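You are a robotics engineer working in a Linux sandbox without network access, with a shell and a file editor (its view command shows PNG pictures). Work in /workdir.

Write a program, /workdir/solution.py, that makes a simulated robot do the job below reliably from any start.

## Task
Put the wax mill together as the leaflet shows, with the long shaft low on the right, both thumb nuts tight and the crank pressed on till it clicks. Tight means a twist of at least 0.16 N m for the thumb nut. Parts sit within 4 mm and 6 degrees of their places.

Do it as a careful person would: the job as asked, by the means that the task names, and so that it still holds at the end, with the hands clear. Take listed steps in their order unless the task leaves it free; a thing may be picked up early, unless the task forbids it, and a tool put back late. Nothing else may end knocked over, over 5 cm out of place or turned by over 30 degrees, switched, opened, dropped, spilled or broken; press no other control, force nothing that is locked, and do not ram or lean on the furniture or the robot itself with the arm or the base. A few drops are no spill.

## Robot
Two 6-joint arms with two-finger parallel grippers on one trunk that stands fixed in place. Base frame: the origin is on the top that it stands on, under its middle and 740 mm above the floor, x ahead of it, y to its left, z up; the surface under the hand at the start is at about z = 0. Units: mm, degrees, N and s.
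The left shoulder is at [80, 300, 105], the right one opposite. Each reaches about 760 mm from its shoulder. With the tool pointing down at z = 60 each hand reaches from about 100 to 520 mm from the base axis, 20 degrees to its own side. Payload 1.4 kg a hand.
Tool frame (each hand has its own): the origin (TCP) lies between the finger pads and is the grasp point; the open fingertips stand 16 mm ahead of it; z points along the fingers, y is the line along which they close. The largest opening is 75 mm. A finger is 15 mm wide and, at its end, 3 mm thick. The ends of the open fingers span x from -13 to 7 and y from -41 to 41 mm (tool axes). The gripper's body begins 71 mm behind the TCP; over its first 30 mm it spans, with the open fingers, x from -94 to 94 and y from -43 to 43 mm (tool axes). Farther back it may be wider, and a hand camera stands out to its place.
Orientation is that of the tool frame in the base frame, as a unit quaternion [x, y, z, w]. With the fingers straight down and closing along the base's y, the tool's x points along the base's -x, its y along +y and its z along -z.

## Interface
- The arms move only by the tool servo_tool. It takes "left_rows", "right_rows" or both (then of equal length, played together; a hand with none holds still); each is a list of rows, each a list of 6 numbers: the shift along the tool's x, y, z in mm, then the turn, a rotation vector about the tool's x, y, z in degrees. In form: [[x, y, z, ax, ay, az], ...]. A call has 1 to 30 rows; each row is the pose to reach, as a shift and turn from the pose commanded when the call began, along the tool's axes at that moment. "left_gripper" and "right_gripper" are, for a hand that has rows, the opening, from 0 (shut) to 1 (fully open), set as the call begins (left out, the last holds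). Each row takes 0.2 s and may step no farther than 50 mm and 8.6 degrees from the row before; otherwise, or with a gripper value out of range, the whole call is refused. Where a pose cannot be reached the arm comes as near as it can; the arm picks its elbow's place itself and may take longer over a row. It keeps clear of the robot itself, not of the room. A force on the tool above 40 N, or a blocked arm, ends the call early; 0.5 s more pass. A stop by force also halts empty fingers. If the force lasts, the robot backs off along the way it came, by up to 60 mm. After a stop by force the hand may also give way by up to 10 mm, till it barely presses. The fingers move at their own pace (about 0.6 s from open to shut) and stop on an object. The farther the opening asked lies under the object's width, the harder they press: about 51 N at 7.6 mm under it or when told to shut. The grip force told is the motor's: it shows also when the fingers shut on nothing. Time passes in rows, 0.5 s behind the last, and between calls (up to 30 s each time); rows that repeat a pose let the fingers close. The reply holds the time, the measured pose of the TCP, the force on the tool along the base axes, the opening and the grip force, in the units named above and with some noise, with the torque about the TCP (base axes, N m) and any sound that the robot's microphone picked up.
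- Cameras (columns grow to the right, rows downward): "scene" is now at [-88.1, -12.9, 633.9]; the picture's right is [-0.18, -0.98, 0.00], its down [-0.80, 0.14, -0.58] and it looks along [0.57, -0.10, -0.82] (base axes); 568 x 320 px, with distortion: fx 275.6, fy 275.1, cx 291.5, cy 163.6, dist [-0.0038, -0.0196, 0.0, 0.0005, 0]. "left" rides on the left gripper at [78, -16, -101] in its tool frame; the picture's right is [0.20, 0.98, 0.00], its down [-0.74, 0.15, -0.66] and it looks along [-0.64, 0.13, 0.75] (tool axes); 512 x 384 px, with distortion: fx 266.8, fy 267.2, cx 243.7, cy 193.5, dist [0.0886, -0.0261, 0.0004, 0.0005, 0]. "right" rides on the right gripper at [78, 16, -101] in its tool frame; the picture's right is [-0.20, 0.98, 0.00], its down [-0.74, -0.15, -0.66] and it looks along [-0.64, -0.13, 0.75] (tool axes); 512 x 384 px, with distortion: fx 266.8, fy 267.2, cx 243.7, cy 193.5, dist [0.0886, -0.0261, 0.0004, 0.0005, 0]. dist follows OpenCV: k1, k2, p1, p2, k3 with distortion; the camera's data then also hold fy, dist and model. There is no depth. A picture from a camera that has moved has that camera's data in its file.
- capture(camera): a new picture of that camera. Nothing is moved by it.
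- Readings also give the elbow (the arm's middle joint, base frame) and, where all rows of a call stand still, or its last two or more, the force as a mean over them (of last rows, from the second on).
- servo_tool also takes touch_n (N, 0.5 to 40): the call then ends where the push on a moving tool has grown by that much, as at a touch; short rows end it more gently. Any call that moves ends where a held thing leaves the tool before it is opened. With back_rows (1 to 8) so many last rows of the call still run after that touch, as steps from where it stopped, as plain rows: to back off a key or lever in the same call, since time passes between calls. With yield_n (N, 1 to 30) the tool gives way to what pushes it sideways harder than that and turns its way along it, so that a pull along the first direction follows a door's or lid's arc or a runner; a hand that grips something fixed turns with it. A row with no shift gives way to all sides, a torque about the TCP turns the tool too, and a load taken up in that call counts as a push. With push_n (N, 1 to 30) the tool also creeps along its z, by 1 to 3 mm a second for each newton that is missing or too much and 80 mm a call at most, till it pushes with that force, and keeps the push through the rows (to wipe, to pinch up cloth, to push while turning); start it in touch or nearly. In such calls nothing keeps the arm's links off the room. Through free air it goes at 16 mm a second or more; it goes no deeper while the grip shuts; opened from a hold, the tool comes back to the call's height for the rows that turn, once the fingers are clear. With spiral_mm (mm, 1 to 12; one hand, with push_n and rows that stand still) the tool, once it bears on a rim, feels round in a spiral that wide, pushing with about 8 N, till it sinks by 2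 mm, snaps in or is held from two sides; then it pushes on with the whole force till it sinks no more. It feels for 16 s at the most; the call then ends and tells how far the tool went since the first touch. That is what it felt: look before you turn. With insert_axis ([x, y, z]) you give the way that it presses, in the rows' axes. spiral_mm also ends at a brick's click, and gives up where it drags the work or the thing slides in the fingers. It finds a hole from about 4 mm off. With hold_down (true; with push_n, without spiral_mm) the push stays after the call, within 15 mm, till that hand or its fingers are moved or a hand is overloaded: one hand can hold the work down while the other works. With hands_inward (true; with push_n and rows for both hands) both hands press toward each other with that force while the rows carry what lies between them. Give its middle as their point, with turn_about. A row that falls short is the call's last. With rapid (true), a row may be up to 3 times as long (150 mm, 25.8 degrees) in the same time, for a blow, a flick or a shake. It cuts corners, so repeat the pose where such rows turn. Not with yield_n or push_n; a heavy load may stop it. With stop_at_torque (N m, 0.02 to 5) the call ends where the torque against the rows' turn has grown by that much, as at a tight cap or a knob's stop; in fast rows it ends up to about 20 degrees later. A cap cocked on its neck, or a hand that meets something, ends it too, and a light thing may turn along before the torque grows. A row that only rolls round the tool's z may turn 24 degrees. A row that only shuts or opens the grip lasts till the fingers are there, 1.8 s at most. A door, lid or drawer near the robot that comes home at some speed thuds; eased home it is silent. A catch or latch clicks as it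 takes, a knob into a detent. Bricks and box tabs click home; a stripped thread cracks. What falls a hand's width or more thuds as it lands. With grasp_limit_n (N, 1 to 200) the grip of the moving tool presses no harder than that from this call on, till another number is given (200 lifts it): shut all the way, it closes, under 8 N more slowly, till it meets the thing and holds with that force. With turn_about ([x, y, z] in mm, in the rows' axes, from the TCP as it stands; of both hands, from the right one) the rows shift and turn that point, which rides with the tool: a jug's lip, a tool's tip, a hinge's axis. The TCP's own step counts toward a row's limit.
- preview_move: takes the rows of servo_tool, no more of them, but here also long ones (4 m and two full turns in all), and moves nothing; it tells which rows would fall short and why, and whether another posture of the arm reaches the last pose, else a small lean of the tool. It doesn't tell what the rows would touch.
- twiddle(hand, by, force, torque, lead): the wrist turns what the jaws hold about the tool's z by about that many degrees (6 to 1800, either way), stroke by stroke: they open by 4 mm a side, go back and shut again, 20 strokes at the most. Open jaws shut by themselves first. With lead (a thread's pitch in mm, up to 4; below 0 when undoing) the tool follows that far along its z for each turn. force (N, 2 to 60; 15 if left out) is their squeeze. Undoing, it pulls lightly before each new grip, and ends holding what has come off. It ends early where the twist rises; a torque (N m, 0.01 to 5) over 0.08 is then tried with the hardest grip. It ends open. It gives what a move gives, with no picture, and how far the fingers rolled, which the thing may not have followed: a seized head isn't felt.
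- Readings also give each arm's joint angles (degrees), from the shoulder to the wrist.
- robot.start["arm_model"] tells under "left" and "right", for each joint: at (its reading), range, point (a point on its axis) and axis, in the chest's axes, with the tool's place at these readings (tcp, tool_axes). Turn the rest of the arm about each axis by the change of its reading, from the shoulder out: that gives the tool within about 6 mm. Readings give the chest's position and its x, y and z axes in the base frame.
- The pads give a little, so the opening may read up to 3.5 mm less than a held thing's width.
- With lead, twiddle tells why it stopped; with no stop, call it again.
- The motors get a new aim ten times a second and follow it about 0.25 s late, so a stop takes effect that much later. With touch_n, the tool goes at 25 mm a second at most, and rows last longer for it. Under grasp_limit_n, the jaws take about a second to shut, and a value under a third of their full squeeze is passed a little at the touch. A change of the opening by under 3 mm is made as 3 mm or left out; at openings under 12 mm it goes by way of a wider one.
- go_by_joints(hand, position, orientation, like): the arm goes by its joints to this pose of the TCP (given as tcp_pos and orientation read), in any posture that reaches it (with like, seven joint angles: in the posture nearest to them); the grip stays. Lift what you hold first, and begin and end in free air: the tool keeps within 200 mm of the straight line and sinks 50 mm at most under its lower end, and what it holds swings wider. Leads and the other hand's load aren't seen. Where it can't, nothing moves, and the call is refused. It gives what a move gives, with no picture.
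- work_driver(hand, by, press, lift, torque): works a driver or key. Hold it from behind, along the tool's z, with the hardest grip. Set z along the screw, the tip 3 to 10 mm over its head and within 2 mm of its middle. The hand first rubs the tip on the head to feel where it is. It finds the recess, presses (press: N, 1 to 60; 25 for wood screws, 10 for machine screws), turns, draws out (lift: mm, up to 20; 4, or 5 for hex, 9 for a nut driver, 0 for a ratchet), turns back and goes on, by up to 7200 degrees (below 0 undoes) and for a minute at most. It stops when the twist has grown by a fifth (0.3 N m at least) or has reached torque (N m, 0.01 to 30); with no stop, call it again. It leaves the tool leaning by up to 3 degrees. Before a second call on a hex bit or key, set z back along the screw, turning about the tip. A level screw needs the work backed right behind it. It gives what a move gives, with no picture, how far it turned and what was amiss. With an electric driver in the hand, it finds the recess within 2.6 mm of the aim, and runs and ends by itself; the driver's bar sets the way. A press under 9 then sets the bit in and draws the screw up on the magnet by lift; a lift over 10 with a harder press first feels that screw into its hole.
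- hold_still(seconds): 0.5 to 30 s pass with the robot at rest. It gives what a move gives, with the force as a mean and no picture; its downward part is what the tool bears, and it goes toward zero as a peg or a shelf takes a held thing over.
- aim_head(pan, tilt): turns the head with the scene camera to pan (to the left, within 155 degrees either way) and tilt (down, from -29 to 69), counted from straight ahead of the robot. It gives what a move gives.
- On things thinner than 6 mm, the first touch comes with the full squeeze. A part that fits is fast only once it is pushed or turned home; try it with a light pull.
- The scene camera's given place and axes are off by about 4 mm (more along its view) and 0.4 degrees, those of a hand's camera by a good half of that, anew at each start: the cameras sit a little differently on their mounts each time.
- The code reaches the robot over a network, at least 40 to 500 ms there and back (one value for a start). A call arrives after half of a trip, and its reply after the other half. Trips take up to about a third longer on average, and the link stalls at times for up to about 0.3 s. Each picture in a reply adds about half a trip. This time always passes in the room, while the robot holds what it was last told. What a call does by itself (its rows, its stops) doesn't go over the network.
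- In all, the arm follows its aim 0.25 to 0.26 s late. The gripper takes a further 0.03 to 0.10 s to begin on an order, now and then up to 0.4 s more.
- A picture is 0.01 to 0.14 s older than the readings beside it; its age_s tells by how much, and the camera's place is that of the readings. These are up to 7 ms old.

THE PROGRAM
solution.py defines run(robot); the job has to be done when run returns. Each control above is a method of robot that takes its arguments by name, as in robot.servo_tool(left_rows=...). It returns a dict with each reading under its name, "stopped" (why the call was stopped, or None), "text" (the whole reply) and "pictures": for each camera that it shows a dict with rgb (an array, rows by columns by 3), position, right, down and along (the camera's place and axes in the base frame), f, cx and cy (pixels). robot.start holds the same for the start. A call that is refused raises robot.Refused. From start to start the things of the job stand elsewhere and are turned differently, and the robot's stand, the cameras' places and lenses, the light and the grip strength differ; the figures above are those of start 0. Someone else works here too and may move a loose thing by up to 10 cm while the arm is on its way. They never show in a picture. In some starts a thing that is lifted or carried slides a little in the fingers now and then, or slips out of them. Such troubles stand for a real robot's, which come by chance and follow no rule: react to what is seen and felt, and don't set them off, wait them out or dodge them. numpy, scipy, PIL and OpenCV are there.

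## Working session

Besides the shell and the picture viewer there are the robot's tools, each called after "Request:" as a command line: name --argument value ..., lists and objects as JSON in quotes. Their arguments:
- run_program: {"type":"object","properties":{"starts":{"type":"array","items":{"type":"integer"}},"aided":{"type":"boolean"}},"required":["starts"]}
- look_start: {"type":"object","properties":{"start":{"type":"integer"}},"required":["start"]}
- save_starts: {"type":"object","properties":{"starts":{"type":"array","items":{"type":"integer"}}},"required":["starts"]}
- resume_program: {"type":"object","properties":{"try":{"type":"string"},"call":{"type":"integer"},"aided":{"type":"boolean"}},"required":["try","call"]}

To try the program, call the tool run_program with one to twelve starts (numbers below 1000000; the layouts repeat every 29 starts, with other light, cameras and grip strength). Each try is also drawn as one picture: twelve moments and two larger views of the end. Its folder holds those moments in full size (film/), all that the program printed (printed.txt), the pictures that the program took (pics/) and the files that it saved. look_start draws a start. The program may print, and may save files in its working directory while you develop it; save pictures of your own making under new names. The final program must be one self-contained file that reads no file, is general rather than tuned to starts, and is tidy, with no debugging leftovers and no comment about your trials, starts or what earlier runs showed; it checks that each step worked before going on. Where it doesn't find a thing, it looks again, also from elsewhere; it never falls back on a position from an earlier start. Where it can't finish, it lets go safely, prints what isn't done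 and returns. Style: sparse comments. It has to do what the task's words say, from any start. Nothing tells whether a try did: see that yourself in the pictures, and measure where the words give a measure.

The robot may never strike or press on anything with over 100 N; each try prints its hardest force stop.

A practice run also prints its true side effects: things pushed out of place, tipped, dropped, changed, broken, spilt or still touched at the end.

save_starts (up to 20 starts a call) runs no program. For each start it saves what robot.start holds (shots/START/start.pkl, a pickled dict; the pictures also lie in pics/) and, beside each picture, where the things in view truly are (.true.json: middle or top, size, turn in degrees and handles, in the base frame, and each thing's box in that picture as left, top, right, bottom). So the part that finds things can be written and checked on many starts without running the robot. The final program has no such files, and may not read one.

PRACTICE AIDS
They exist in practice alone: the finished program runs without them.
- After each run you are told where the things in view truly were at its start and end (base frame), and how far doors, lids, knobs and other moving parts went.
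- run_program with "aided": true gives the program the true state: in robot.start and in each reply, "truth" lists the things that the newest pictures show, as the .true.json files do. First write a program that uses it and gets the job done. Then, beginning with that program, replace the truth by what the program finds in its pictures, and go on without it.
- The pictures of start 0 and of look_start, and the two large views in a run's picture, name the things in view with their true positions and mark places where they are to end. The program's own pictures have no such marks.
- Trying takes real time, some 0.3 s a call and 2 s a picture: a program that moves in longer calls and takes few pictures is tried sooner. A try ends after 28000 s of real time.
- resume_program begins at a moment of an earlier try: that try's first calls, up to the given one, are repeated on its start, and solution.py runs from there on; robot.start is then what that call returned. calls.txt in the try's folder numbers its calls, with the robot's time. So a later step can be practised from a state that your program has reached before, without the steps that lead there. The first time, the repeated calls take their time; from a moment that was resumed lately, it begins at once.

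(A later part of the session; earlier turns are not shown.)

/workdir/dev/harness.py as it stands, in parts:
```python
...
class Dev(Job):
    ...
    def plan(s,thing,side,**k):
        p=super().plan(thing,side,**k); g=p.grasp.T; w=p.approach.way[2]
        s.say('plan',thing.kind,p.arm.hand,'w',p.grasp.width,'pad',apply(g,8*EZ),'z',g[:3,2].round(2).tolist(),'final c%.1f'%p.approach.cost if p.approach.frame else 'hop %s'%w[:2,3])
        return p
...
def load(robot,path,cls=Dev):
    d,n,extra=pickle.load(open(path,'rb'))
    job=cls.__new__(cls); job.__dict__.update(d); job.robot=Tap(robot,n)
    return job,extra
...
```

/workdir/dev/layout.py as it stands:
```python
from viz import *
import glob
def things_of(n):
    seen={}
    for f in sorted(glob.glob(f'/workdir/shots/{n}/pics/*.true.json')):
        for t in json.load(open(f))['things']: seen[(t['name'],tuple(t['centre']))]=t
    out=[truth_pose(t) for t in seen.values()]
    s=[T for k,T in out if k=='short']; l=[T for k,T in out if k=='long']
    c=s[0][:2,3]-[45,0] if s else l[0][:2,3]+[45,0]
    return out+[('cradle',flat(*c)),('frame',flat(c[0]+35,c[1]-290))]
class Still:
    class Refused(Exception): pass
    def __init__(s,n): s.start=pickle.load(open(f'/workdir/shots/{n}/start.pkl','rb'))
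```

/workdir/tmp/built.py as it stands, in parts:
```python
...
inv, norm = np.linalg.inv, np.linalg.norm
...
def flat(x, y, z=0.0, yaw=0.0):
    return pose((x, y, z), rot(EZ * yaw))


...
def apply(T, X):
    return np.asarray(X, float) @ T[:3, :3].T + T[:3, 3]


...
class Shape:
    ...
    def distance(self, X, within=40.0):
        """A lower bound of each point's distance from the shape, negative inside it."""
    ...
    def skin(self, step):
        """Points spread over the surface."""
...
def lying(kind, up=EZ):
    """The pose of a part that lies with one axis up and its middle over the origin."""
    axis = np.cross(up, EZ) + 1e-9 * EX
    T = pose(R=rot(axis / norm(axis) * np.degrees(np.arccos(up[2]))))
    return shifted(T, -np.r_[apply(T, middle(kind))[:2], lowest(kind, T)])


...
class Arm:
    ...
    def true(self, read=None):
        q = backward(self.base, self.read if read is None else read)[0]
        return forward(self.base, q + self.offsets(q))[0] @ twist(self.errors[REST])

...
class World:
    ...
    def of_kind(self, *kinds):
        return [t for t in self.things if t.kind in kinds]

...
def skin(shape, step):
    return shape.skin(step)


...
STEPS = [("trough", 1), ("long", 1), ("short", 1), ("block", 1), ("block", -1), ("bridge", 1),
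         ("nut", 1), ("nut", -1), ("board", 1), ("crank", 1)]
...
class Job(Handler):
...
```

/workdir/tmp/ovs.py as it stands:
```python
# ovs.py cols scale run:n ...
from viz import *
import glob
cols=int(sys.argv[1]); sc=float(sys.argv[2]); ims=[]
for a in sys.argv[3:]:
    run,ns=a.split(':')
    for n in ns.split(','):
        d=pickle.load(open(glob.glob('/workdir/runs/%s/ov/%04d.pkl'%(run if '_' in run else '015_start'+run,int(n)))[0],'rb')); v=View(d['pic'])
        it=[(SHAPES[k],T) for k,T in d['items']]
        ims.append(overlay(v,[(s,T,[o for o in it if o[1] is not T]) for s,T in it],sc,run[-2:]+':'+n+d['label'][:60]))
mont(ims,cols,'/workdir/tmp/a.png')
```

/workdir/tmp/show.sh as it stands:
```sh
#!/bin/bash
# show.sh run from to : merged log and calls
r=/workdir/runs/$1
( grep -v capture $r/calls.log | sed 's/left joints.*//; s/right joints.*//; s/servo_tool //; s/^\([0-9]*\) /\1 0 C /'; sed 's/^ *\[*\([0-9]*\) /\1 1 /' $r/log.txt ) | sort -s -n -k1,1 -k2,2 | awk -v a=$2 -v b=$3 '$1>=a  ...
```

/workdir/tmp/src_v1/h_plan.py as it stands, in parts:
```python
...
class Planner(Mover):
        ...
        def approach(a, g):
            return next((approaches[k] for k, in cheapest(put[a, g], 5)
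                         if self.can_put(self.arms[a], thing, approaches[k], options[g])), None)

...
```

```bash
cd /workdir && ls shots | tr '\n' ' '; ls tmp/*.py dev/*.py | tr '\n' ' '; cat tmp/dry.py; cat > tmp/t1.py <<'E'
import json,glob,numpy as np,collections
D=collections.defaultdict(list)
for s in range(20):
    f=glob.glob(f'shots/{s}/pics/*scene*.true.json')
    if not f: continue
    j=json.load(open(f[0])); j=j['things'] if isinstance(j,dict) else j
    for x in j:
        if 'centre' in x: D[x['name']].append((round(x['centre'][0]),round(x['centre'][1]),round(x.get('yaw',0))))
for k,v in D.items(): print(k,sorted(v))
E
./py tmp/t1.py
```

```text
0 1 10 11 12 13 14 15 16 17 18 19 2 29 3 30 31 32 33 34 35 36 37 38 39 4 40 41 42 43 44 45 46 47 48 5 6 7 8 9 dev/bench.py dev/beval.py dev/bot.py dev/bview.py dev/cbench.py dev/dims.py dev/exp1.py dev/exp2.py dev/exp3.py dev/fake.py dev/harness.py dev/kfit.py dev/kin.py dev/layout.py dev/par.py dev/viz.py tmp/built.py tmp/bun.py tmp/crop.py tmp/crops.py tmp/cstat.py tmp/dry.py tmp/dry2.py tmp/e.py tmp/ed.py tmp/fallback_021.py tmp/fk.py tmp/hm.py tmp/hv.py tmp/m.py tmp/m2.py tmp/mont.py tmp/near.py tmp/ov.py tmp/ovs.py tmp/q.py tmp/rect.py tmp/sr.py tmp/t.py tmp/t1.py tmp/t10.py tmp/t2.py tmp/t3.py tmp/t4.py tmp/t5.py tmp/t6.py tmp/t7.py tmp/t8.py tmp/t9.py tmp/tri.py tmp/z.py from layout import *
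import os; os.chdir(os.environ.get('DRY','/workdir/tmp/dry'))
from harness import *
import harness
class Fake:
    class Refused(Exception): pass
    def __init__(s,n):
        s.start=pickle.load(open(f'/workdir/shots/{n}/start.pkl','rb')); s.st=dict(s.start,stopped=None,text=''); s.w=0; s.strokes=0; s.truth=None
        s.T={h:pose(s.st[h+'_tcp_pos'],Rotation.from_quat(s.st[h+'_orientation']).as_matrix()) for h in HANDS}
    def servo_tool(s,**k):
        s.st=dict(s.st,stopped=None,text=''); s.st['time_s']+=.8
        for h in HANDS:
            if h+'_rows' in k:
                R=[np.eye(4)]+[twist(np.array(r)) for r in k[h+'_rows']]
                for a,b in zip(R,R[1:]):
                    d=untwist(inv(a)@b); assert norm(d[:3])<=50 and norm(d[3:])<=8.6
                s.T[h]=s.T[h]@R[-1]; s.st['time_s']+=.2*len(k[h+'_rows'])
                s.st[h+'_tcp_pos']=s.T[h][:3,3]; s.st[h+'_orientation']=Rotation.from_matrix(s.T[h][:3,:3]).as_quat()
            if h+'_gripper' in k: s.st[h+'_opening']=k[h+'_gripper']*75 or s.w
        if 'stop_at_torque' in k:
            s.strokes+=1
            if s.strokes%5>2:
                s.st['stopped']='torque'; s.st['text']='stopped torque'; h=[h for h in HANDS if h+'_rows' in k][0]
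                s.T[h]=s.T[h]@inv(R[-1])@R[2]; s.st[h+'_tcp_pos']=s.T[h][:3,3]; s.st[h+'_orientation']=Rotation.from_matrix(s.T[h][:3,:3]).as_quat()
        return s.st
    def __getattr__(s,n): return lambda **k:s.st
def dry(base):
  class Dry(base):
    verbose=False
    def shot(s,e,p): return None
    def match(s,*a): return dict(share=0)
    def checkpoint(s,*a,**k): pass
    def flush(s,*a): pass
    def scan(s,v): pass
    def observe(s,*a): return True
    def track(s,v,t,*a,**k):
        if t.placed and not t.hand and t.kind not in('nut','crank'): t.T=s.frame.T@seat(t.kind,s.side)
        return [True]*len(v)
    def confirm(s,*a): pass
    def caught(s,t): return True
    def close_on(s,arm,thing,turn,grasp): s.robot.robot.w=grasp.width; return super().close_on(arm,thing,turn,grasp)
    def nudge(s,t,ap,adv):
        r=super().nudge(t,ap,min(adv,s.shortfall(t,ap)))
        if t.kind=='crank' and s.shortfall(t,ap)<1: s.clicks+=1
        return r
    def start_nut(s,t,ap): super().start_nut(t,ap); t.T=shifted(t.T,-3*EZ)
    def search(s,kind):
        if not s.things:
            for k,T in things_of(n): s.lay(Thing(k,T),T,1,1)
            for a in s.arms: s.park(a)
        if kind in s.missing(): T=flat(420+45*len(s.of_kind(kind)),-520 if kind=='nut' else 450); s.lay(Thing(kind,T),T,1,1); print('made up',kind)
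  return Dry
if __name__=='__main__':
  for n in eval(sys.argv[1]):
    if os.path.exists('log.txt'): os.remove('log.txt')
    t0=time.time(); print('start',n); main(Fake(n),cls=dry(Dev)); print('%.0f s'%(time.time()-t0))
copper trough [(420, 74, -78), (448, -26, -164), (463, 158, 66), (468, 245, -109), (471, 348, -3), (484, 143, 6), (485, 151, 81), (486, 362, 62), (492, 251, 75), (497, 206, 162), (508, 247, -29), (508, 269, 20), (510, 120, -29), (517, 244, -104), (524, 184, 179), (527, 144, 20), (534, 35, -168), (584, 216, -150), (598, 338, 32), (644, 99, -145)]
long shaft roller [(218, 175, 90), (218, 175, 90), (218, 175, 90), (218, 375, 90), (218, 375, 90), (268, 225, 90), (268, 225, 90), (268, 225, 90), (268, 225, 90), (268, 225, 90), (268, 275, 90), (268, 275, 90), (268, 325, 90), (268, 325, 90), (268, 325, 90), (268, 325, 90), (268, 325, 90), (268, 325, 90), (268, 325, 90), (268, 375, 90)]
short shaft roller [(308, 190, -90), (308, 190, -90), (308, 190, -90), (308, 390, -90), (308, 390, -90), (358, 240, -90), (358, 240, -90), (358, 240, -90), (358, 240, -90), (358, 240, -90), (358, 290, -90), (358, 290, -90), (358, 340, -90), (358, 340, -90), (358, 340, -90), (358, 340, -90), (358, 340, -90), (358, 340, -90), (358, 340, -90), (358, 390, -90)]
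bearing block [(60, -566, -36), (89, -117, 91), (116, 24, 68), (134, -179, 162), (135, -463, -117), (135, 28, 158), (145, -138, 35), (148, -49, 159), (163, -45, 34), (174, -251, -24), (179, -143, -147), (185, -167, -84), (189, 30, 56), (195, 124, 34), (203, -109, 14), (205, -113, -86), (205, 141, -97), (225, -261, 166), (225, -16, -145), (258, -195, -16), (271, -78, -38), (281, -294, -108), (283, -284, 89), (286, -62, 178), (306, -316, -80), (318, -101, -148), (328, -411, -141), (329, -242, -128), (352, -87, -50), (365, -481, -16), (375, -251, -15), (381, -185, 69), (384, -283, 91), (410, -182, -69), (416, -220, 72), (420, -361, 6), (459, -8, 73), (466, -18, -35), (471, -126, -4)]
bridge plate [(170, -144, 88), (317, -560, 76), (355, -341, 8), (366, -523, -139), (407, -396, -113), (411, -283, -104), (418, -538, -141), (419, -396, -90), (428, -250, -90), (429, -216, -92), (431, -399, -137), (440, -223, 84), (441, -202, -94), (443, -239, 100), (447, -315, 89), (453, -223, -91), (461, -222, 113), (469, -276, 94), (474, -270, 74), (490, -188, -84)]
feed board [(134, 29, 98), (148, 19, -50), (162, -109, -100), (185, 122, -97), (188, -113, -22), (199, 89, -115), (207, 85, -114), (426, -207, -89), (432, -159, -88), (434, 23, -96), (451, -98, -106), (466, -78, -102), (471, 167, -59), (473, 104, -110), (522, -37, 85), (527, -36, -149), (536, -27, -15), (554, 130, -21), (566, 65, -97), (587, -43, -30)]
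thumb nut [(-17, -154, -135), (-7, -446, 126), (47, -492, -87), (71, -491, 96), (84, -178, -115), (135, -197, 16), (140, -292, -115), (147, -492, 149), (152, -508, 19), (156, -447, 12), (156, -445, 23), (158, -268, 104), (159, -271, 71), (160, -480, -176), (180, -276, -103), (196, -107, 78), (215, -330, -28), (218, -314, 130), (246, -364, 162), (272, -375, 90), (285, -335, 60), (299, -267, -166), (330, -325, 142), (340, -355, -171), (344, -466, -66), (357, -408, -84), (358, -324, 62), (384, -364, -39), (385, -522, -175), (391, -426, 123)]
mill crank [(160, -84, -5), (195, -363, 8), (197, -222, -6), (202, -161, 10), (258, -229, 16), (259, -162, 23), (272, -328, -37), (273, -171, -21), (276, -176, 24), (288, -203, 13), (308, -350, 3), (309, -233, 3), (311, -293, -27), (318, -258, 17), (328, -141, 4), (330, -372, 1), (357, -265, -3), (366, -316, -9), (374, -288, 39), (377, -245, -20)]
leaflet [(578, -272, -90), (579, -185, -92), (593, -388, -94), (595, -143, -94), (602, -392, -90), (603, -329, -85), (617, -409, -89), (624, -404, -97), (624, -239, -98), (625, -141, -90), (631, -143, -89), (634, -271, -95), (644, -262, -91), (647, -246, -89), (652, -191, -89), (658, -254, -89), (662, -299, -90), (662, -235, -88), (666, -338, -92), (667, -353, -91)]
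```

```bash
cd /workdir && cat > tmp/mc.py <<'E'
from harness import *
import sys
kind=sys.argv[1]; step=[k for k,_ in STEPS].index(kind); N=int(sys.argv[2]); box_=eval(sys.argv[3])
rng=np.random.default_rng(1); fails=0; out=[]
runs=sorted(glob.glob('runs/023_*'))
for i in range(N):
    r=runs[i%len(runs)]
    d,n,ex=pickle.load(open(f'{r}/ck_{step}.pkl','rb')); W=Job.__new__(Job); W.__dict__.update(d)
    t=[t for t in W.of_kind(kind) if not t.fitted]
    if not t: continue
    t=t[0]
    for a in W.arms: a.shunned=[]
    while True:
        x,y,a=rng.uniform(box_[0],box_[1]),rng.uniform(box_[2],box_[3]),rng.uniform(-180,180)
        if kind=='crank': a=a/4.5
        T=flat(x,y,0,a)@lying(kind)
        X=apply(T,skin(t.shape,10))
        if min([o.shape.distance(apply(inv(o.T),X)).min() for o in W.things if o is not t]+[s.distance(apply(inv(P),X)).min() for s,P in W.fixtures])>18: break
    t.T=T; t0=time.time()
    try: p=W.plan(t,1); res='D' if p.approach.frame else 'h'; res+='s'*bool(getattr(p.grasp,'square',None))
    except Trouble: res='FAIL'; fails+=1
    out.append((round(x),round(y),round(a)%180,res,round(time.time()-t0)))
print(kind,'fails',fails,'of',len(out)); print(*['%d,%d,%d:%s(%d)'%o for o in sorted(out) if o[3] not in sys.argv[4:]],sep='  ')
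E
(timeout 550 ./py tmp/mc.py board 60 "(500,660,-200,200)" D > tmp/mc1.txt &  timeout 550 ./py tmp/mc.py trough 60 "(500,720,-100,400)" D > tmp/mc2.txt; wait); cat tmp/mc1.txt tmp/mc2.txt
```

```text
board fails 4 of 60
517,53,137:h(11)  543,31,110:h(8)  545,-6,173:h(12)  546,179,166:h(4)  552,178,168:h(4)  589,170,1:h(4)  611,133,129:FAIL(3)  615,134,101:h(10)  627,70,152:h(4)  635,176,8:FAIL(2)  639,53,112:h(11)  642,162,145:FAIL(2)  651,125,173:FAIL(2)  654,90,15:h(7)
```

```bash
cd /workdir; cat tmp/mc1.txt tmp/mc2.txt; ps aux | grep mc.py | head -3; git status 2>/dev/null | head -3; diff <(cat solution.py) tmp/built.py && echo same
```

```text
board fails 4 of 60
517,53,137:h(11)  543,31,110:h(8)  545,-6,173:h(12)  546,179,166:h(4)  552,178,168:h(4)  589,170,1:h(4)  611,133,129:FAIL(3)  615,134,101:h(10)  627,70,152:h(4)  635,176,8:FAIL(2)  639,53,112:h(11)  642,162,145:FAIL(2)  651,125,173:FAIL(2)  654,90,15:h(7)
agent     7390  0.0  0.0   4320  2652 ?        S    12:43   0:00 grep mc.py
same
```

```bash
cd /workdir && cp -r src tmp/src_023 && bash tmp/show.sh 023_start35 0 900 "frame sh\|track" | grep -n "STEP ('block', " ; awk '/STEP \(.block., /{print}' runs/023_start35/log.txt; grep -n "held block" runs/023_start35/log.txt | cut -c1-150 | head -60
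```

```text
155:145  339s] STEP ('block', 1)
206:198  435s] STEP ('block', -1)
[145 339s] STEP ('block', 1)
[198 435s] STEP ('block', -1)
187:[154 358s] held block at [111.1 -82.3  28.2] miss [-0.7  0.4 20.8] TRUE [111. -82.  44.] yaw -70.0 tilt 1 err [-0.  -0.5 -1.2]
191:[156 363s] held block at [ 138.7 -177.9   30.4] miss [0.1 0.2 0.1] TRUE [ 140. -177.   48.] yaw -90.0 tilt 1 err [-1.8 -1.4 -3. ]
196:[168 382s] held block at [ 137.5 -178.2   26. ] miss [-0.2  0.8 -0.4] TRUE [ 139. -177.   42.] yaw -90.0 tilt 1 err [-1.9 -1.7 -1.5]
203:[172 396s] held block at [ -5.7  68.6 187.9] miss [-0.1 -0.2  0.9] TRUE [ -6.  69. 203.] yaw -89.0 tilt 0 err [ 1.4 -0.1 -0.3]
207:[175 400s] held block at [  0.1  73.2 190. ] miss [-0.2 -0.1 -1.5] TRUE [  0.  74. 205.] yaw -90.0 tilt 0 err [ 1.2 -0.4 -0.3]
211:[178 405s] held block at [ -0.6  70.5 168.1] miss [-0.1  1.2 -0.1] TRUE [ -1.  71. 183.] yaw -89.0 tilt 3 err [ 1.8 -0.2 -0.2]
215:[181 409s] held block at [  0.3  70.5 168.5] miss [-0.1  2.1 -0.9] TRUE [  1.  71. 184.] yaw -89.0 tilt 2 err [ 0.9 -0.2 -0.7]
219:[184 413s] held block at [ -0.4  70.6 169.1] miss [0.2 0.1 0.6] TRUE [ -1.  71. 185.] yaw -88.0 tilt 1 err [ 1.7 -0.1 -1.2]
224:[187 418s] held block at [  0.7  69.7 163.4] miss [-0.1 -0.1  0.7] TRUE [  0.  70. 179.] yaw -88.0 tilt 0 err [ 1.7  0.  -0.8]
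228:[190 423s] held block at [  0.7  70.4 157.7] miss [0.  0.  0.5] TRUE [  0.  71. 173.] yaw -88.0 tilt 0 err [ 1.8 -0.4 -0.6]
232:[193 428s] held block at [  0.4  70.8 142.9] miss [-0.1  0.   0.3] TRUE [  0.  71. 158.] yaw -89.0 tilt 0 err [ 1.4  0.  -0.4]
247:[207 458s] held block at [  30.9 -141.5   27. ] miss [-0.4  0.6 53.8] TRUE [  28. -142.   44.] yaw -125.0 tilt 0 err [ 2.4  0.6 -2. ]
254:[211 470s] held block at [ -3.6 -68.9 190. ] miss [-0.5  0.   0.5] TRUE [ -4. -69. 206.] yaw -179.0 tilt 1 err [ 0.9  0.6 -1. ]
258:[214 475s] held block at [ -0.6 -70.9 190.4] miss [-0.3  0.3  0.5] TRUE [ -1. -71. 206.] yaw -179.0 tilt 0 err [ 0.9  0.6 -0.6]
262:[217 480s] held block at [  0.7 -72.1 167.4] miss [ 0.1  0.2 -0.4] TRUE [  0. -72. 184.] yaw -180.0 tilt 0 err [ 1.2  0.2 -1.6]
266:[220 484s] held block at [  0.6 -71.  169.6] miss [ 0.2 -0.4 -0.1] TRUE [  0. -71. 186.] yaw -180.0 tilt 0 err [ 0.9  0.3 -1.4]
271:[223 489s] held block at [ -0.4 -71.8 163.1] miss [-0.1  1.6 -0.6] TRUE [ -1. -71. 180.] yaw -180.0 tilt 0 err [ 1.4 -0.5 -1.9]
275:[226 494s] held block at [  0.8 -71.2 157.6] miss [ 0.2  1.2 -0.5] TRUE [  0. -71. 175.] yaw -179.0 tilt 1 err [ 1.4  0.1 -2.5]
279:[229 499s] held block at [  1.2 -71.1 157.6] miss [ 0.8 -1.4 -0.3] TRUE [  0. -71. 175.] yaw -178.0 tilt 5 err [ 1.2 -0.  -2.4]
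283:[232 503s] held block at [  0.8 -70.9 157.9] miss [ 0.5 -0.9  0.6] TRUE [  0. -70. 175.] yaw -178.0 tilt 4 err [ 0.9 -0.7 -2.1]
287:[235 508s] held block at [  1.8 -70.9 158.3] miss [-0.1 -2.9  0.9] TRUE [  0. -70. 175.] yaw -179.0 tilt 3 err [ 1.4 -0.6 -1.7]
291:[238 513s] held block at [  1.2 -70.9 170.5] miss [-0.4 -0.5  0.1] TRUE [  0. -70. 184.] yaw -180.0 tilt 1 err [ 1.5 -0.4  1.4]
295:[241 517s] held block at [ -0.5 -70.7 167. ] miss [ 0.2  0.1 -0.4] TRUE [ -2. -70. 182.] yaw -180.0 tilt 1 err [ 2.  -0.4  0. ]
299:[244 521s] held block at [ -0.2 -71.  168.2] miss [ 0.  -0.2 -0.5] TRUE [ -2. -70. 184.] yaw -180.0 tilt 1 err [ 2.2 -0.6 -0.8]
303:[247 526s] held block at [ -0.6 -71.7 160.6] miss [-0.9  2.5 -0.5] TRUE [ -2. -70. 177.] yaw -179.0 tilt 1 err [ 2.4 -1.1 -1.5]
307:[250 531s] held block at [  0.7 -70.3 157.7] miss [1.3 0.  0.1] TRUE [  0. -70. 175.] yaw -179.0 tilt 3 err [ 1.1 -0.3 -2.3]
311:[253 535s] held block at [  1.  -70.  158.3] miss [ 0.5 -1.5  0.8] TRUE [  0. -70. 175.] yaw -178.0 tilt 3 err [ 1.   0.2 -1.7]
315:[256 539s] held block at [  1.1 -69.9 157.6] miss [-0.3 -0.   1.8] TRUE [  0. -69. 175.] yaw -179.0 tilt 2 err [ 1.5 -0.5 -2.5]
319:[259 544s] held block at [  1.2 -70.  157.7] miss [ 0.2  0.2 -0.8] TRUE [  0. -69. 174.] yaw 180.0 tilt 2 err [ 1.6 -0.7 -1.3]
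323:[262 564s] held block at [  0.3 -75.2 159.3] miss [ 2.9 -5.2 -9.1] TRUE [ -1. -76. 176.] yaw 172.0 tilt 8 err [ 0.2  0.5 -1.8]
327:[265 568s] held block at [  1.5 -73.9 158.8] miss [ 0.9 -3.2 -1.2] TRUE [  0. -74. 175.] yaw 179.0 tilt 6 err [ 1.   0.2 -1.2]
331:[268 572s] held block at [  1.  -73.9 158.9] miss [ 0.4 -2.3  0.5] TRUE [  0. -74. 175.] yaw -179.0 tilt 5 err [ 0.7  0.3 -1.1]
335:[271 577s] held block at [  2.2 -74.  159.1] miss [-0.8 -3.1 -0.4] TRUE [  0. -73. 175.] yaw -180.0 tilt 3 err [ 1.8 -0.5 -1. ]
339:[274 581s] held block at [  1.6 -73.3 166.4] miss [-1.5 -0.1  0.1] TRUE [ -1. -72. 176.] yaw -180.0 tilt 3 err [ 3.  -0.6  5.4]
343:[277 585s] held block at [  0.5 -71.1 168.3] miss [-0.4 -0.7 -0.3] TRUE [ -2. -70. 178.] yaw -180.0 tilt 2 err [ 2.7 -0.7  5.3]
347:[280 589s] held block at [  4.1 -69.9 165.5] miss [ 0.8 -2.9 -0.3] TRUE [  0. -69. 175.] yaw -180.0 tilt 2 err [ 3.8 -0.8  5.4]
351:[283 593s] held block at [  3.7 -69.7 165. ] miss [ 0.4 -0.2  0.1] TRUE [  1. -69. 175.] yaw -179.0 tilt 3 err [ 3.  -0.5  4.9]
355:[286 598s] held block at [  3.7 -69.8 164.6] miss [-0.2  0.6 -0.1] TRUE [  1. -69. 175.] yaw -180.0 tilt 3 err [ 3.2 -0.4  4.6]
359:[289 602s] held block at [  4.  -69.3 164.6] miss [ 0.1 -0.2 -0.2] TRUE [  1. -69. 175.] yaw -180.0 tilt 3 err [ 3.4 -0.   4.6]
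363:[292 606s] held block at [ -1.4 -71.6 169.7] miss [-0.2  2.3 -2. ] TRUE [ -5. -70. 180.] yaw -179.0 tilt 3 err [ 4.6 -1.2  4.7]
367:[295 610s] held block at [ -1.4 -71.1 169.9] miss [ 0.  -1.3  0.1] TRUE [ -5. -70. 180.] yaw -177.0 tilt 2 err [ 3.6 -0.8  4.9]
371:[298 615s] held block at [  0.4 -69.8 169.7] miss [ 0.2 -0.4  0.3] TRUE [ -4. -68. 180.] yaw -177.0 tilt 2 err [ 4.8 -1.5  4.7]
375:[301 619s] held block at [ -3.1 -69.1 168.9] miss [0.3 5.8 1.4] TRUE [ -3. -68. 180.] yaw -177.0 tilt 3 err [ 1.8 -0.8  3.8]
379:[304 624s] held block at [ -2.7 -70.3 167.1] miss [0.4 0.9 1.7] TRUE [ -3. -70. 178.] yaw -178.0 tilt 2 err [ 0.9 -0.1  4.1]
383:[307 628s] held block at [ -1.3 -72.4 166.8] miss [-0.1 -0.5  0.7] TRUE [ -2. -72. 177.] yaw -180.0 tilt 3 err [0.9 0.  4.8]
388:[312 645s] held block at [ 138.8 -175.6   23.9] miss [ 1.   0.8 -0.6] TRUE [ 138. -176.   41.] yaw -180.0 tilt 4 err [ 0.3 -0.5 -2.5]
398:[326 669s] held block at [ 139.3 -172.5   24.8] miss [-0.5  0.4 89.2] TRUE [ 137. -173.   41.] yaw 178.0 tilt 1 err [ 1.4 -0.1 -1.5]
405:[330 681s] held block at [  0.2 -68.7 191.1] miss [-0.2  0.1 -0.3] TRUE [  0. -69. 206.] yaw 90.0 tilt 0 err [0.7 0.8 0. ]
409:[333 685s] held block at [ -1.3 -71.1 168.8] miss [-0.5  0.2 -0.7] TRUE [ -1. -71. 184.] yaw 89.0 tilt 0 err [ 0.1  0.4 -0.2]
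413:[336 689s] held block at [ -0.  -71.8 168.3] miss [-0.3 -0.1 -0.2] TRUE [  0. -72. 183.] yaw 90.0 tilt 1 err [0.3 0.6 0.3]
417:[339 693s] held block at [ -0.  -71.7 168.6] miss [-0.1 -0.3  0.1] TRUE [  0. -72. 183.] yaw 91.0 tilt 1 err [0.2 0.6 0.6]
422:[342 698s] held block at [ -0.  -71.6 161.8] miss [ 0.   0.  -0.1] TRUE [  1. -72. 177.] yaw 90.0 tilt 1 err [-0.7  0.7 -0.2]
426:[345 703s] held block at [ -0.1 -71.6 156.2] miss [ 0.1  0.  -0.1] TRUE [  0. -72. 171.] yaw 90.0 tilt 1 err [0.2 0.7 0.2]
430:[348 707s] held block at [ -0.2 -71.3 142.9] miss [0.4 0.  0.2] TRUE [  0. -71. 158.] yaw 90.0 tilt 1 err [ 0.  -0.1 -0.1]
```

```bash
cd /workdir && grep -h "stop_at_torque" runs/023_start19/calls.log runs/023_start12/calls.log | cut -c1-330 | grep stopped; grep -c . runs/023_start19/calls.log; ls runs/023_start19; bash tmp/show.sh 023_start19 405 423 "frame sh\|bridge sh"
```

```text
414 767.4 servo_tool left_rows=13 stop_at_torque=0.33 | [372.7, 80.3, 200.7] F[4.0, -1.2, 2.2] M[-0.01, 0.16, -0.19] o28.3 g40 stopped in row 13 (left hand): the torque grew by the amount asked; the commanded pose is now the measured one
419 775.2 servo_tool left_rows=13 stop_at_torque=0.33 | [371.6, 76.2, 198.8] F[-1.2, 4.1, 0.2] M[-0.1, -0.17, -0.02] o28.3 g41 stopped in row 2 (left hand): the torque grew by the amount asked; the commanded pose is now the measured one
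522 1010.8 servo_tool right_rows=13 stop_at_torque=0.33 | [331.8, -78.0, 194.2] F[-3.1, -0.4, -1.2] M[-0.02, -0.13, -0.21] o28.3 g38 stopped in row 3 (right hand): the torque grew by the amount asked; the commanded pose is now the measured one
525 1015.7 servo_tool right_rows=13 stop_at_torque=0.33 | [331.0, -78.6, 192.8] F[-1.9, 0.1, -0.1] M[0.05, -0.09, -0.23] o28.3 g38 stopped in row 3 (right hand): the torque grew by the amount asked; the commanded pose is now the measured one
491 1038.5 servo_tool left_rows=13 stop_at_torque=0.33 | [321.4, 174.6, 206.6] F[3.0, 0.3, 1.2] M[-0.04, 0.11, -0.26] o29.0 g41 stopped in row 12 (left hand): the torque grew by the amount asked; the commanded pose is now the measured one
496 1047.7 servo_tool left_rows=13 stop_at_torque=0.33 | [318.5, 167.3, 206.8] F[-0.4, 1.4, -0.4] M[-0.2, -0.09, -0.17] o28.1 g37 stopped in row 3 (left hand): the torque grew by the amount asked; the commanded pose is now the measured one
595 1298.0 servo_tool right_rows=13 stop_at_torque=0.33 | [271.2, 31.5, 207.7] F[-0.4, 2.4, 2.3] M[-0.21, -0.01, -0.21] o28.1 g39 stopped in row 13 (right hand): the torque grew by the amount asked; the commanded pose is now the measured one
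600 1307.2 servo_tool right_rows=13 stop_at_torque=0.33 | [276.1, 31.3, 206.6] F[-2.5, -1.6, -0.4] M[0.05, -0.01, -0.2] o28.4 g41 stopped in row 3 (right hand): the torque grew by the amount asked; the commanded pose is now the measured one
692
calls.log
calls.txt
ck_0.pkl
ck_1.pkl
ck_2.pkl
ck_3.pkl
ck_4.pkl
ck_5.pkl
ck_6.pkl
ck_7.pkl
ck_8.pkl
ck_9.pkl
ck_at_block-1.pkl
ck_at_block1.pkl
ck_at_board1.pkl
ck_at_bridge1.pkl
ck_at_crank1.pkl
ck_at_long1.pkl
ck_at_nut-1.pkl
ck_at_nut1.pkl
ck_at_short1.pkl
ck_at_trough1.pkl
ck_end.pkl
film
film.png
log.txt
ov
pics
printed.txt
solution.py
406  track nut [True, None] l:72 r:35 moved [-0. 0. 0. 0. 0. -0.]
406  743s] check nut [True, None] [-0.1 0.1 1.5 0.1 0.2 -0. ] TRUE [ 24. 71. 190.] yaw -17.0 tilt 0 err [-0.2 0.6 -0.2]
407  C 746.4 left_rows=1 grasp_limit_n=45 left_gripper=0.0 | [370.8, 75.7, 201.4] F[0.3, 0.3, -0.8] M[0.06, 0.03, 0.05] o29.0 g41
408  C 749.7 left_rows=13 stop_at_torque=0.33 | [373.5, 80.9, 202.4] F[-2.4, -1.5, -0.2] M[-0.03, 0.34, 0.1] o29.0 g41
408  750s] stroke h181.0 firm 0.33 angle 99 M 0.11 g41 False
409  C 753.8 left_rows=17 left_gripper=0.59 | [369.4, 75.4, 201.2] F[-2.0, 4.1, -3.4] M[-0.02, 0.03, -0.07] o43.8 g0
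410  C 755.2 left_rows=1 grasp_limit_n=45 left_gripper=0.0 | [369.9, 75.7, 201.2] F[0.1, -0.4, 0.5] M[-0.04, 0.01, 0.02] o28.7 g41
411  C 758.4 left_rows=13 stop_at_torque=0.33 | [373.4, 81.3, 202.5] F[-4.7, 0.1, -0.9] M[-0.06, 0.03, 0.12] o28.7 g42
411  758s] stroke h180.7 firm 0.33 angle 100 M 0.15 g42 False
412  C 762.5 left_rows=17 left_gripper=0.59 | [370.7, 76.0, 200.1] F[-1.0, 3.4, -2.5] M[-0.04, 0.02, -0.03] o43.8 g0
413  C 763.7 left_rows=1 grasp_limit_n=45 left_gripper=0.0 | [370.8, 75.6, 200.2] F[3.1, -3.8, 3.8] M[0.14, 0.23, 0.0] o28.3 g40
414  C 767.4 left_rows=13 stop_at_torque=0.33 | [372.7, 80.3, 200.7] F[4.0, -1.2, 2.2] M[-0.01, 0.16, -0.19] o28.3 g40 stopped in row 13 (left hand): the torque grew by the amount asked; the
414  767s] stroke h180.3 firm 0.33 angle 91 M -0.21 g40 True
415  C 771.5 left_rows=16 left_gripper=0.59 | [370.4, 75.7, 198.9] F[-2.0, 4.2, -3.4] M[-0.05, 0.0, -0.06] o44.1 g0
417  track nut [True, None] l:72 r:27 moved [ 0. 0. -0. -0. 0. -0.]
417  772s] check nut [True, None] [-0. 0.2 0.5 0.1 0.2 -0. ] TRUE [ 24. 71. 189.] yaw 56.0 tilt 0 err [-0.2 0.6 -0.2]
418  C 774.2 left_rows=1 grasp_limit_n=45 left_gripper=0.0 | [370.5, 75.8, 199.2] F[1.4, -2.0, 1.4] M[-0.1, -0.12, -0.11] o28.3 g40
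419  C 775.2 left_rows=13 stop_at_torque=0.33 | [371.6, 76.2, 198.8] F[-1.2, 4.1, 0.2] M[-0.1, -0.17, -0.02] o28.3 g41 stopped in row 2 (left hand): the torque grew by the amount asked; the 
419  775s] stroke h180.0 firm 0.33 angle 1 M -0.03 g41 True
420  C 776.1 left_rows=1 | [371.4, 76.0, 198.8] F[-0.1, 0.8, -0.1] M[-0.02, 0.02, -0.07] o28.3 g41
421  C 777.1 left_rows=1 left_gripper=0.51 | [371.1, 76.3, 199.0] F[-0.2, 1.0, -0.2] M[-0.02, 0.01, -0.05] o38.1 g0
422  C 778.6 left_rows=4 | [335.8, 71.3, 232.5] F[-0.6, 0.3, -2.4] M[-0.04, -0.01, -0.05] o38.1 g0
422  779s] miss nut [-0. 0.2 0.5 0.1 0.2 -0. ]
422  779s] CHECKPOINT 7
422  779s] STEP ('nut', -1)
422  779s] plan nut right w 30 pad [ 0. 0. 14.5] z [0.71, 0.0, -0.71] final c0.0
423  C 781.7 left_rows=10 | [276.5, 352.5, 317.9] F[0.7, -0.1, 1.9] M[0.02, -0.01, 0.01] o38.1 g0
```

```bash
cd /workdir && bash tmp/show.sh 023_start35 218 277 "frame sh" | cut -c1-150; ./py tmp/ovs.py 2 1.2 023_start35:231,232,273,274
```

```text
218  C 484.2 right_rows=1 | [296.9, -175.9, 197.6] F[-1.2, -1.1, -4.2] M[0.03, -0.04, -0.04] o25.3 g59
220  track block [True, True] r:44/62/40 l:63/53/47 moved [ 0.2 0. 0.3 0.1 -0.2 0.2]
220  484s] held block at [ 0.6 -71. 169.6] miss [ 0.2 -0.4 -0.1] TRUE [ 0. -71. 186.] yaw -180.0 tilt 0 err [ 0.9 0.3 -1.4]
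220  484s] CHECKPOINT at_block-1
221  C 489.1 right_rows=4 | [296.1, -176.5, 191.8] F[0.4, 0.2, 0.0] M[0.01, 0.03, 0.01] o25.3 g59
223  track block [True, True] r:41/61/61 l:51/45/44 moved [ 0.1 -0.2 -0.5 0. 1.7 -0.6]
223  489s] held block at [ -0.4 -71.8 163.1] miss [-0.1 1.6 -0.6] TRUE [ -1. -71. 180.] yaw -180.0 tilt 0 err [ 1.4 -0.5 -1.9]
224  C 493.8 right_rows=4 | [296.6, -175.8, 186.1] F[1.4, 0.3, 0.5] M[-0.02, 0.05, 0.01] o25.3 g59
226  track block [True, True] r:62/76/52 l:45/38/17 moved [-0.1 -0.1 -0.2 -0.1 0.9 -0.2]
226  494s] held block at [ 0.8 -71.2 157.6] miss [ 0.2 1.2 -0.5] TRUE [ 0. -71. 175.] yaw -179.0 tilt 1 err [ 1.4 0.1 -2.5]
227  C 499.1 right_rows=6 | [297.2, -176.4, 182.0] F[-13.7, -2.1, 22.8] M[-0.03, 0.26, -0.04] o25.3 g59
229  track block [True, True] r:70/78/79 l:37/37/17 moved [-0.6 0.1 0.1 -0.1 -0. -0. ]
229  499s] held block at [ 1.2 -71.1 157.6] miss [ 0.8 -1.4 -0.3] TRUE [ 0. -71. 175.] yaw -178.0 tilt 5 err [ 1.2 -0. -2.4]
230  C 503.4 right_rows=2 | [297.5, -176.0, 182.0] F[-14.0, -2.3, 17.7] M[0.01, 0.21, -0.13] o25.3 g59
232  track block [True, True] r:74/80/54 l:43/41/39 moved [ 0.6 0. 0.1 0.3 -0.2 0.6]
232  503s] held block at [ 0.8 -70.9 157.9] miss [ 0.5 -0.9 0.6] TRUE [ 0. -70. 175.] yaw -178.0 tilt 4 err [ 0.9 -0.7 -2.1]
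233  C 507.8 right_rows=2 | [297.5, -175.6, 181.9] F[-13.9, -4.3, 18.5] M[0.14, 0.17, -0.15] o25.3 g60
235  track block [True, True] r:75/77/80 l:42/42/36 moved [ 1.5 -0.2 0.2 -0. -2.1 0.6]
235  508s] held block at [ 1.8 -70.9 158.3] miss [-0.1 -2.9 0.9] TRUE [ 0. -70. 175.] yaw -179.0 tilt 3 err [ 1.4 -0.6 -1.7]
236  C 512.9 right_rows=5 | [297.8, -175.7, 196.1] F[-1.8, -0.4, -3.1] M[0.02, -0.03, 0.03] o25.3 g59
238  track block [True, True] r:44/54/36 l:51/56/51 moved [ 0.1 -0. 0.1 -0.1 -0.2 -0. ]
238  513s] held block at [ 1.2 -70.9 170.5] miss [-0.4 -0.5 0.1] TRUE [ 0. -70. 184.] yaw -180.0 tilt 1 err [ 1.5 -0.4 1.4]
239  C 517.1 right_rows=1 | [296.0, -175.8, 194.5] F[1.0, 2.0, 0.4] M[-0.04, 0.03, -0.01] o25.3 g59
241  track block [True, True] r:39/64/52 l:58/52/43 moved [ 0.7 -0.2 -0.2 0. 0. -0.3]
241  517s] held block at [ -0.5 -70.7 167. ] miss [ 0.2 0.1 -0.4] TRUE [ -2. -70. 182.] yaw -180.0 tilt 1 err [ 2. -0.4 0. ]
242  C 521.0 right_rows=1 | [295.9, -175.6, 195.7] F[-1.1, -1.2, -2.5] M[0.01, 0.01, 0.01] o25.3 g59
244  track block [True, True] r:40/50/49 l:55/57/49 moved [-0.1 -0. 0.2 -0.1 -0.1 -0. ]
244  521s] held block at [ -0.2 -71. 168.2] miss [ 0. -0.2 -0.5] TRUE [ -2. -70. 184.] yaw -180.0 tilt 1 err [ 2.2 -0.6 -0.8]
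245  C 525.5 right_rows=4 | [296.1, -176.0, 189.1] F[1.5, 0.4, -1.3] M[-0.01, 0.01, -0.01] o25.3 g59
247  track block [True, True] r:44/69/54 l:42/48/46 moved [-1.1 0. -0.5 -0.1 2.5 -0.7]
247  526s] held block at [ -0.6 -71.7 160.6] miss [-0.9 2.5 -0.5] TRUE [ -2. -70. 177.] yaw -179.0 tilt 1 err [ 2.4 -1.1 -1.5]
248  C 530.6 right_rows=6 | [297.5, -175.9, 181.7] F[-13.5, -3.1, 22.7] M[-0.09, 0.35, -0.1] o25.3 g59
250  track block [True, True] r:73/80/53 l:41/41/26 moved [-1.3 0.3 0.1 0.1 1.2 0.2]
250  531s] held block at [ 0.7 -70.3 157.7] miss [1.3 0. 0.1] TRUE [ 0. -70. 175.] yaw -179.0 tilt 3 err [ 1.1 -0.3 -2.3]
251  C 535.0 right_rows=3 | [296.9, -175.9, 179.3] F[-16.2, -2.3, 26.9] M[0.07, 0.39, -0.12] o25.3 g59
253  track block [True, True] r:71/81/55 l:46/49/40 moved [ 0.3 -0. 0.3 -0.1 -1.1 0.4]
253  535s] held block at [ 1. -70. 158.3] miss [ 0.5 -1.5 0.8] TRUE [ 0. -70. 175.] yaw -178.0 tilt 3 err [ 1. 0.2 -1.7]
254  C 539.2 right_rows=2 | [297.6, -175.4, 179.9] F[-15.5, -0.7, 24.2] M[0.13, 0.25, -0.11] o25.3 g59
256  track block [True, True] r:73/48/52 l:44/44/45 moved [ 0.2 -0.1 -0.1 -0.1 0.7 1.4]
256  539s] held block at [ 1.1 -69.9 157.6] miss [-0.3 -0. 1.8] TRUE [ 0. -69. 175.] yaw -179.0 tilt 2 err [ 1.5 -0.5 -2.5]
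257  C 543.6 right_rows=2 | [298.1, -175.1, 181.1] F[-17.6, -5.1, 23.1] M[0.17, 0.3, 0.13] o25.3 g59
259  track block [True, True] r:50/79/59 l:40/40/36 moved [ 0.1 -0.2 -0. -0.2 0.2 -1.4]
259  544s] held block at [ 1.2 -70. 157.7] miss [ 0.2 0.2 -0.8] TRUE [ 0. -69. 174.] yaw 180.0 tilt 2 err [ 1.6 -0.7 -1.3]
260  C 563.5 right_rows=1 push_n=8 spiral_mm=4 insert_axis=[ 0.8 -0. 0.7] | [292.7, -181.6, 183.8] F[1.9, 1.4, 8.9] M[-0.08, -0.04, -0.12] o25.3 g59 t
262  track block [True, True] r:67/76/50 l:48/46/44 moved [-0.5 0.1 -0.1 0.3 0.5 -0.7]
262  564s] held block at [ 0.3 -75.2 159.3] miss [ 2.9 -5.2 -9.1] TRUE [ -1. -76. 176.] yaw 172.0 tilt 8 err [ 0.2 0.5 -1.8]
263  C 568.2 right_rows=5 | [297.0, -179.5, 182.7] F[-5.2, -0.6, 7.0] M[-0.07, 0.14, -0.05] o25.3 g59 stopped in row 5 (right hand): the force on the 
265  track block [True, True] r:70/79/73 l:52/49/50 moved [-0.7 -0.1 0.2 -0.5 0.8 0.7]
265  568s] held block at [ 1.5 -73.9 158.8] miss [ 0.9 -3.2 -1.2] TRUE [ 0. -74. 175.] yaw 179.0 tilt 6 err [ 1. 0.2 -1.2]
266  C 572.5 right_rows=5 | [296.7, -179.6, 179.2] F[-18.2, -3.2, 24.0] M[-0.03, 0.26, -0.12] o25.2 g59
268  track block [True, True] r:74/75/50 l:57/58/50 moved [-0. 0.1 0.1 0.1 -0.1 0.5]
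268  572s] held block at [ 1. -73.9 158.9] miss [ 0.4 -2.3 0.5] TRUE [ 0. -74. 175.] yaw -179.0 tilt 5 err [ 0.7 0.3 -1.1]
269  C 576.7 right_rows=3 | [297.1, -179.0, 178.4] F[-21.4, -4.7, 29.3] M[0.17, 0.17, 0.02] o25.1 g59
271  track block [True, True] r:64/75/77 l:44/44/50 moved [ 1.6 -0.5 0.4 -0.4 -2.3 -0.5]
271  577s] held block at [ 2.2 -74. 159.1] miss [-0.8 -3.1 -0.4] TRUE [ 0. -73. 175.] yaw -180.0 tilt 3 err [ 1.8 -0.5 -1. ]
272  C 581.1 right_rows=5 | [297.1, -177.1, 187.0] F[0.1, -0.4, -3.7] M[0.01, -0.1, -0.04] o25.1 g59
274  track block [True, True] r:43/60/58 l:28/28/24 moved [ 0.9 -0.3 0.2 -0.2 -0.5 0.3]
274  581s] held block at [ 1.6 -73.3 166.4] miss [-1.5 -0.1 0.1] TRUE [ -1. -72. 176.] yaw -180.0 tilt 3 err [ 3. -0.6 5.4]
275  C 585.1 right_rows=1 | [295.8, -175.5, 189.0] F[1.5, 0.9, -1.3] M[-0.02, -0.09, -0.04] o25.1 g59
277  track block [True, True] r:43/56/56 l:18/21/24 moved [ 0.2 -0. 0.1 -0.2 -0.7 -0.2]
277  585s] held block at [ 0.5 -71.1 168.3] miss [-0.4 -0.7 -0.3] TRUE [ -2. -70. 178.] yaw -180.0 tilt 2 err [ 2.7 -0.7 5.3]
```

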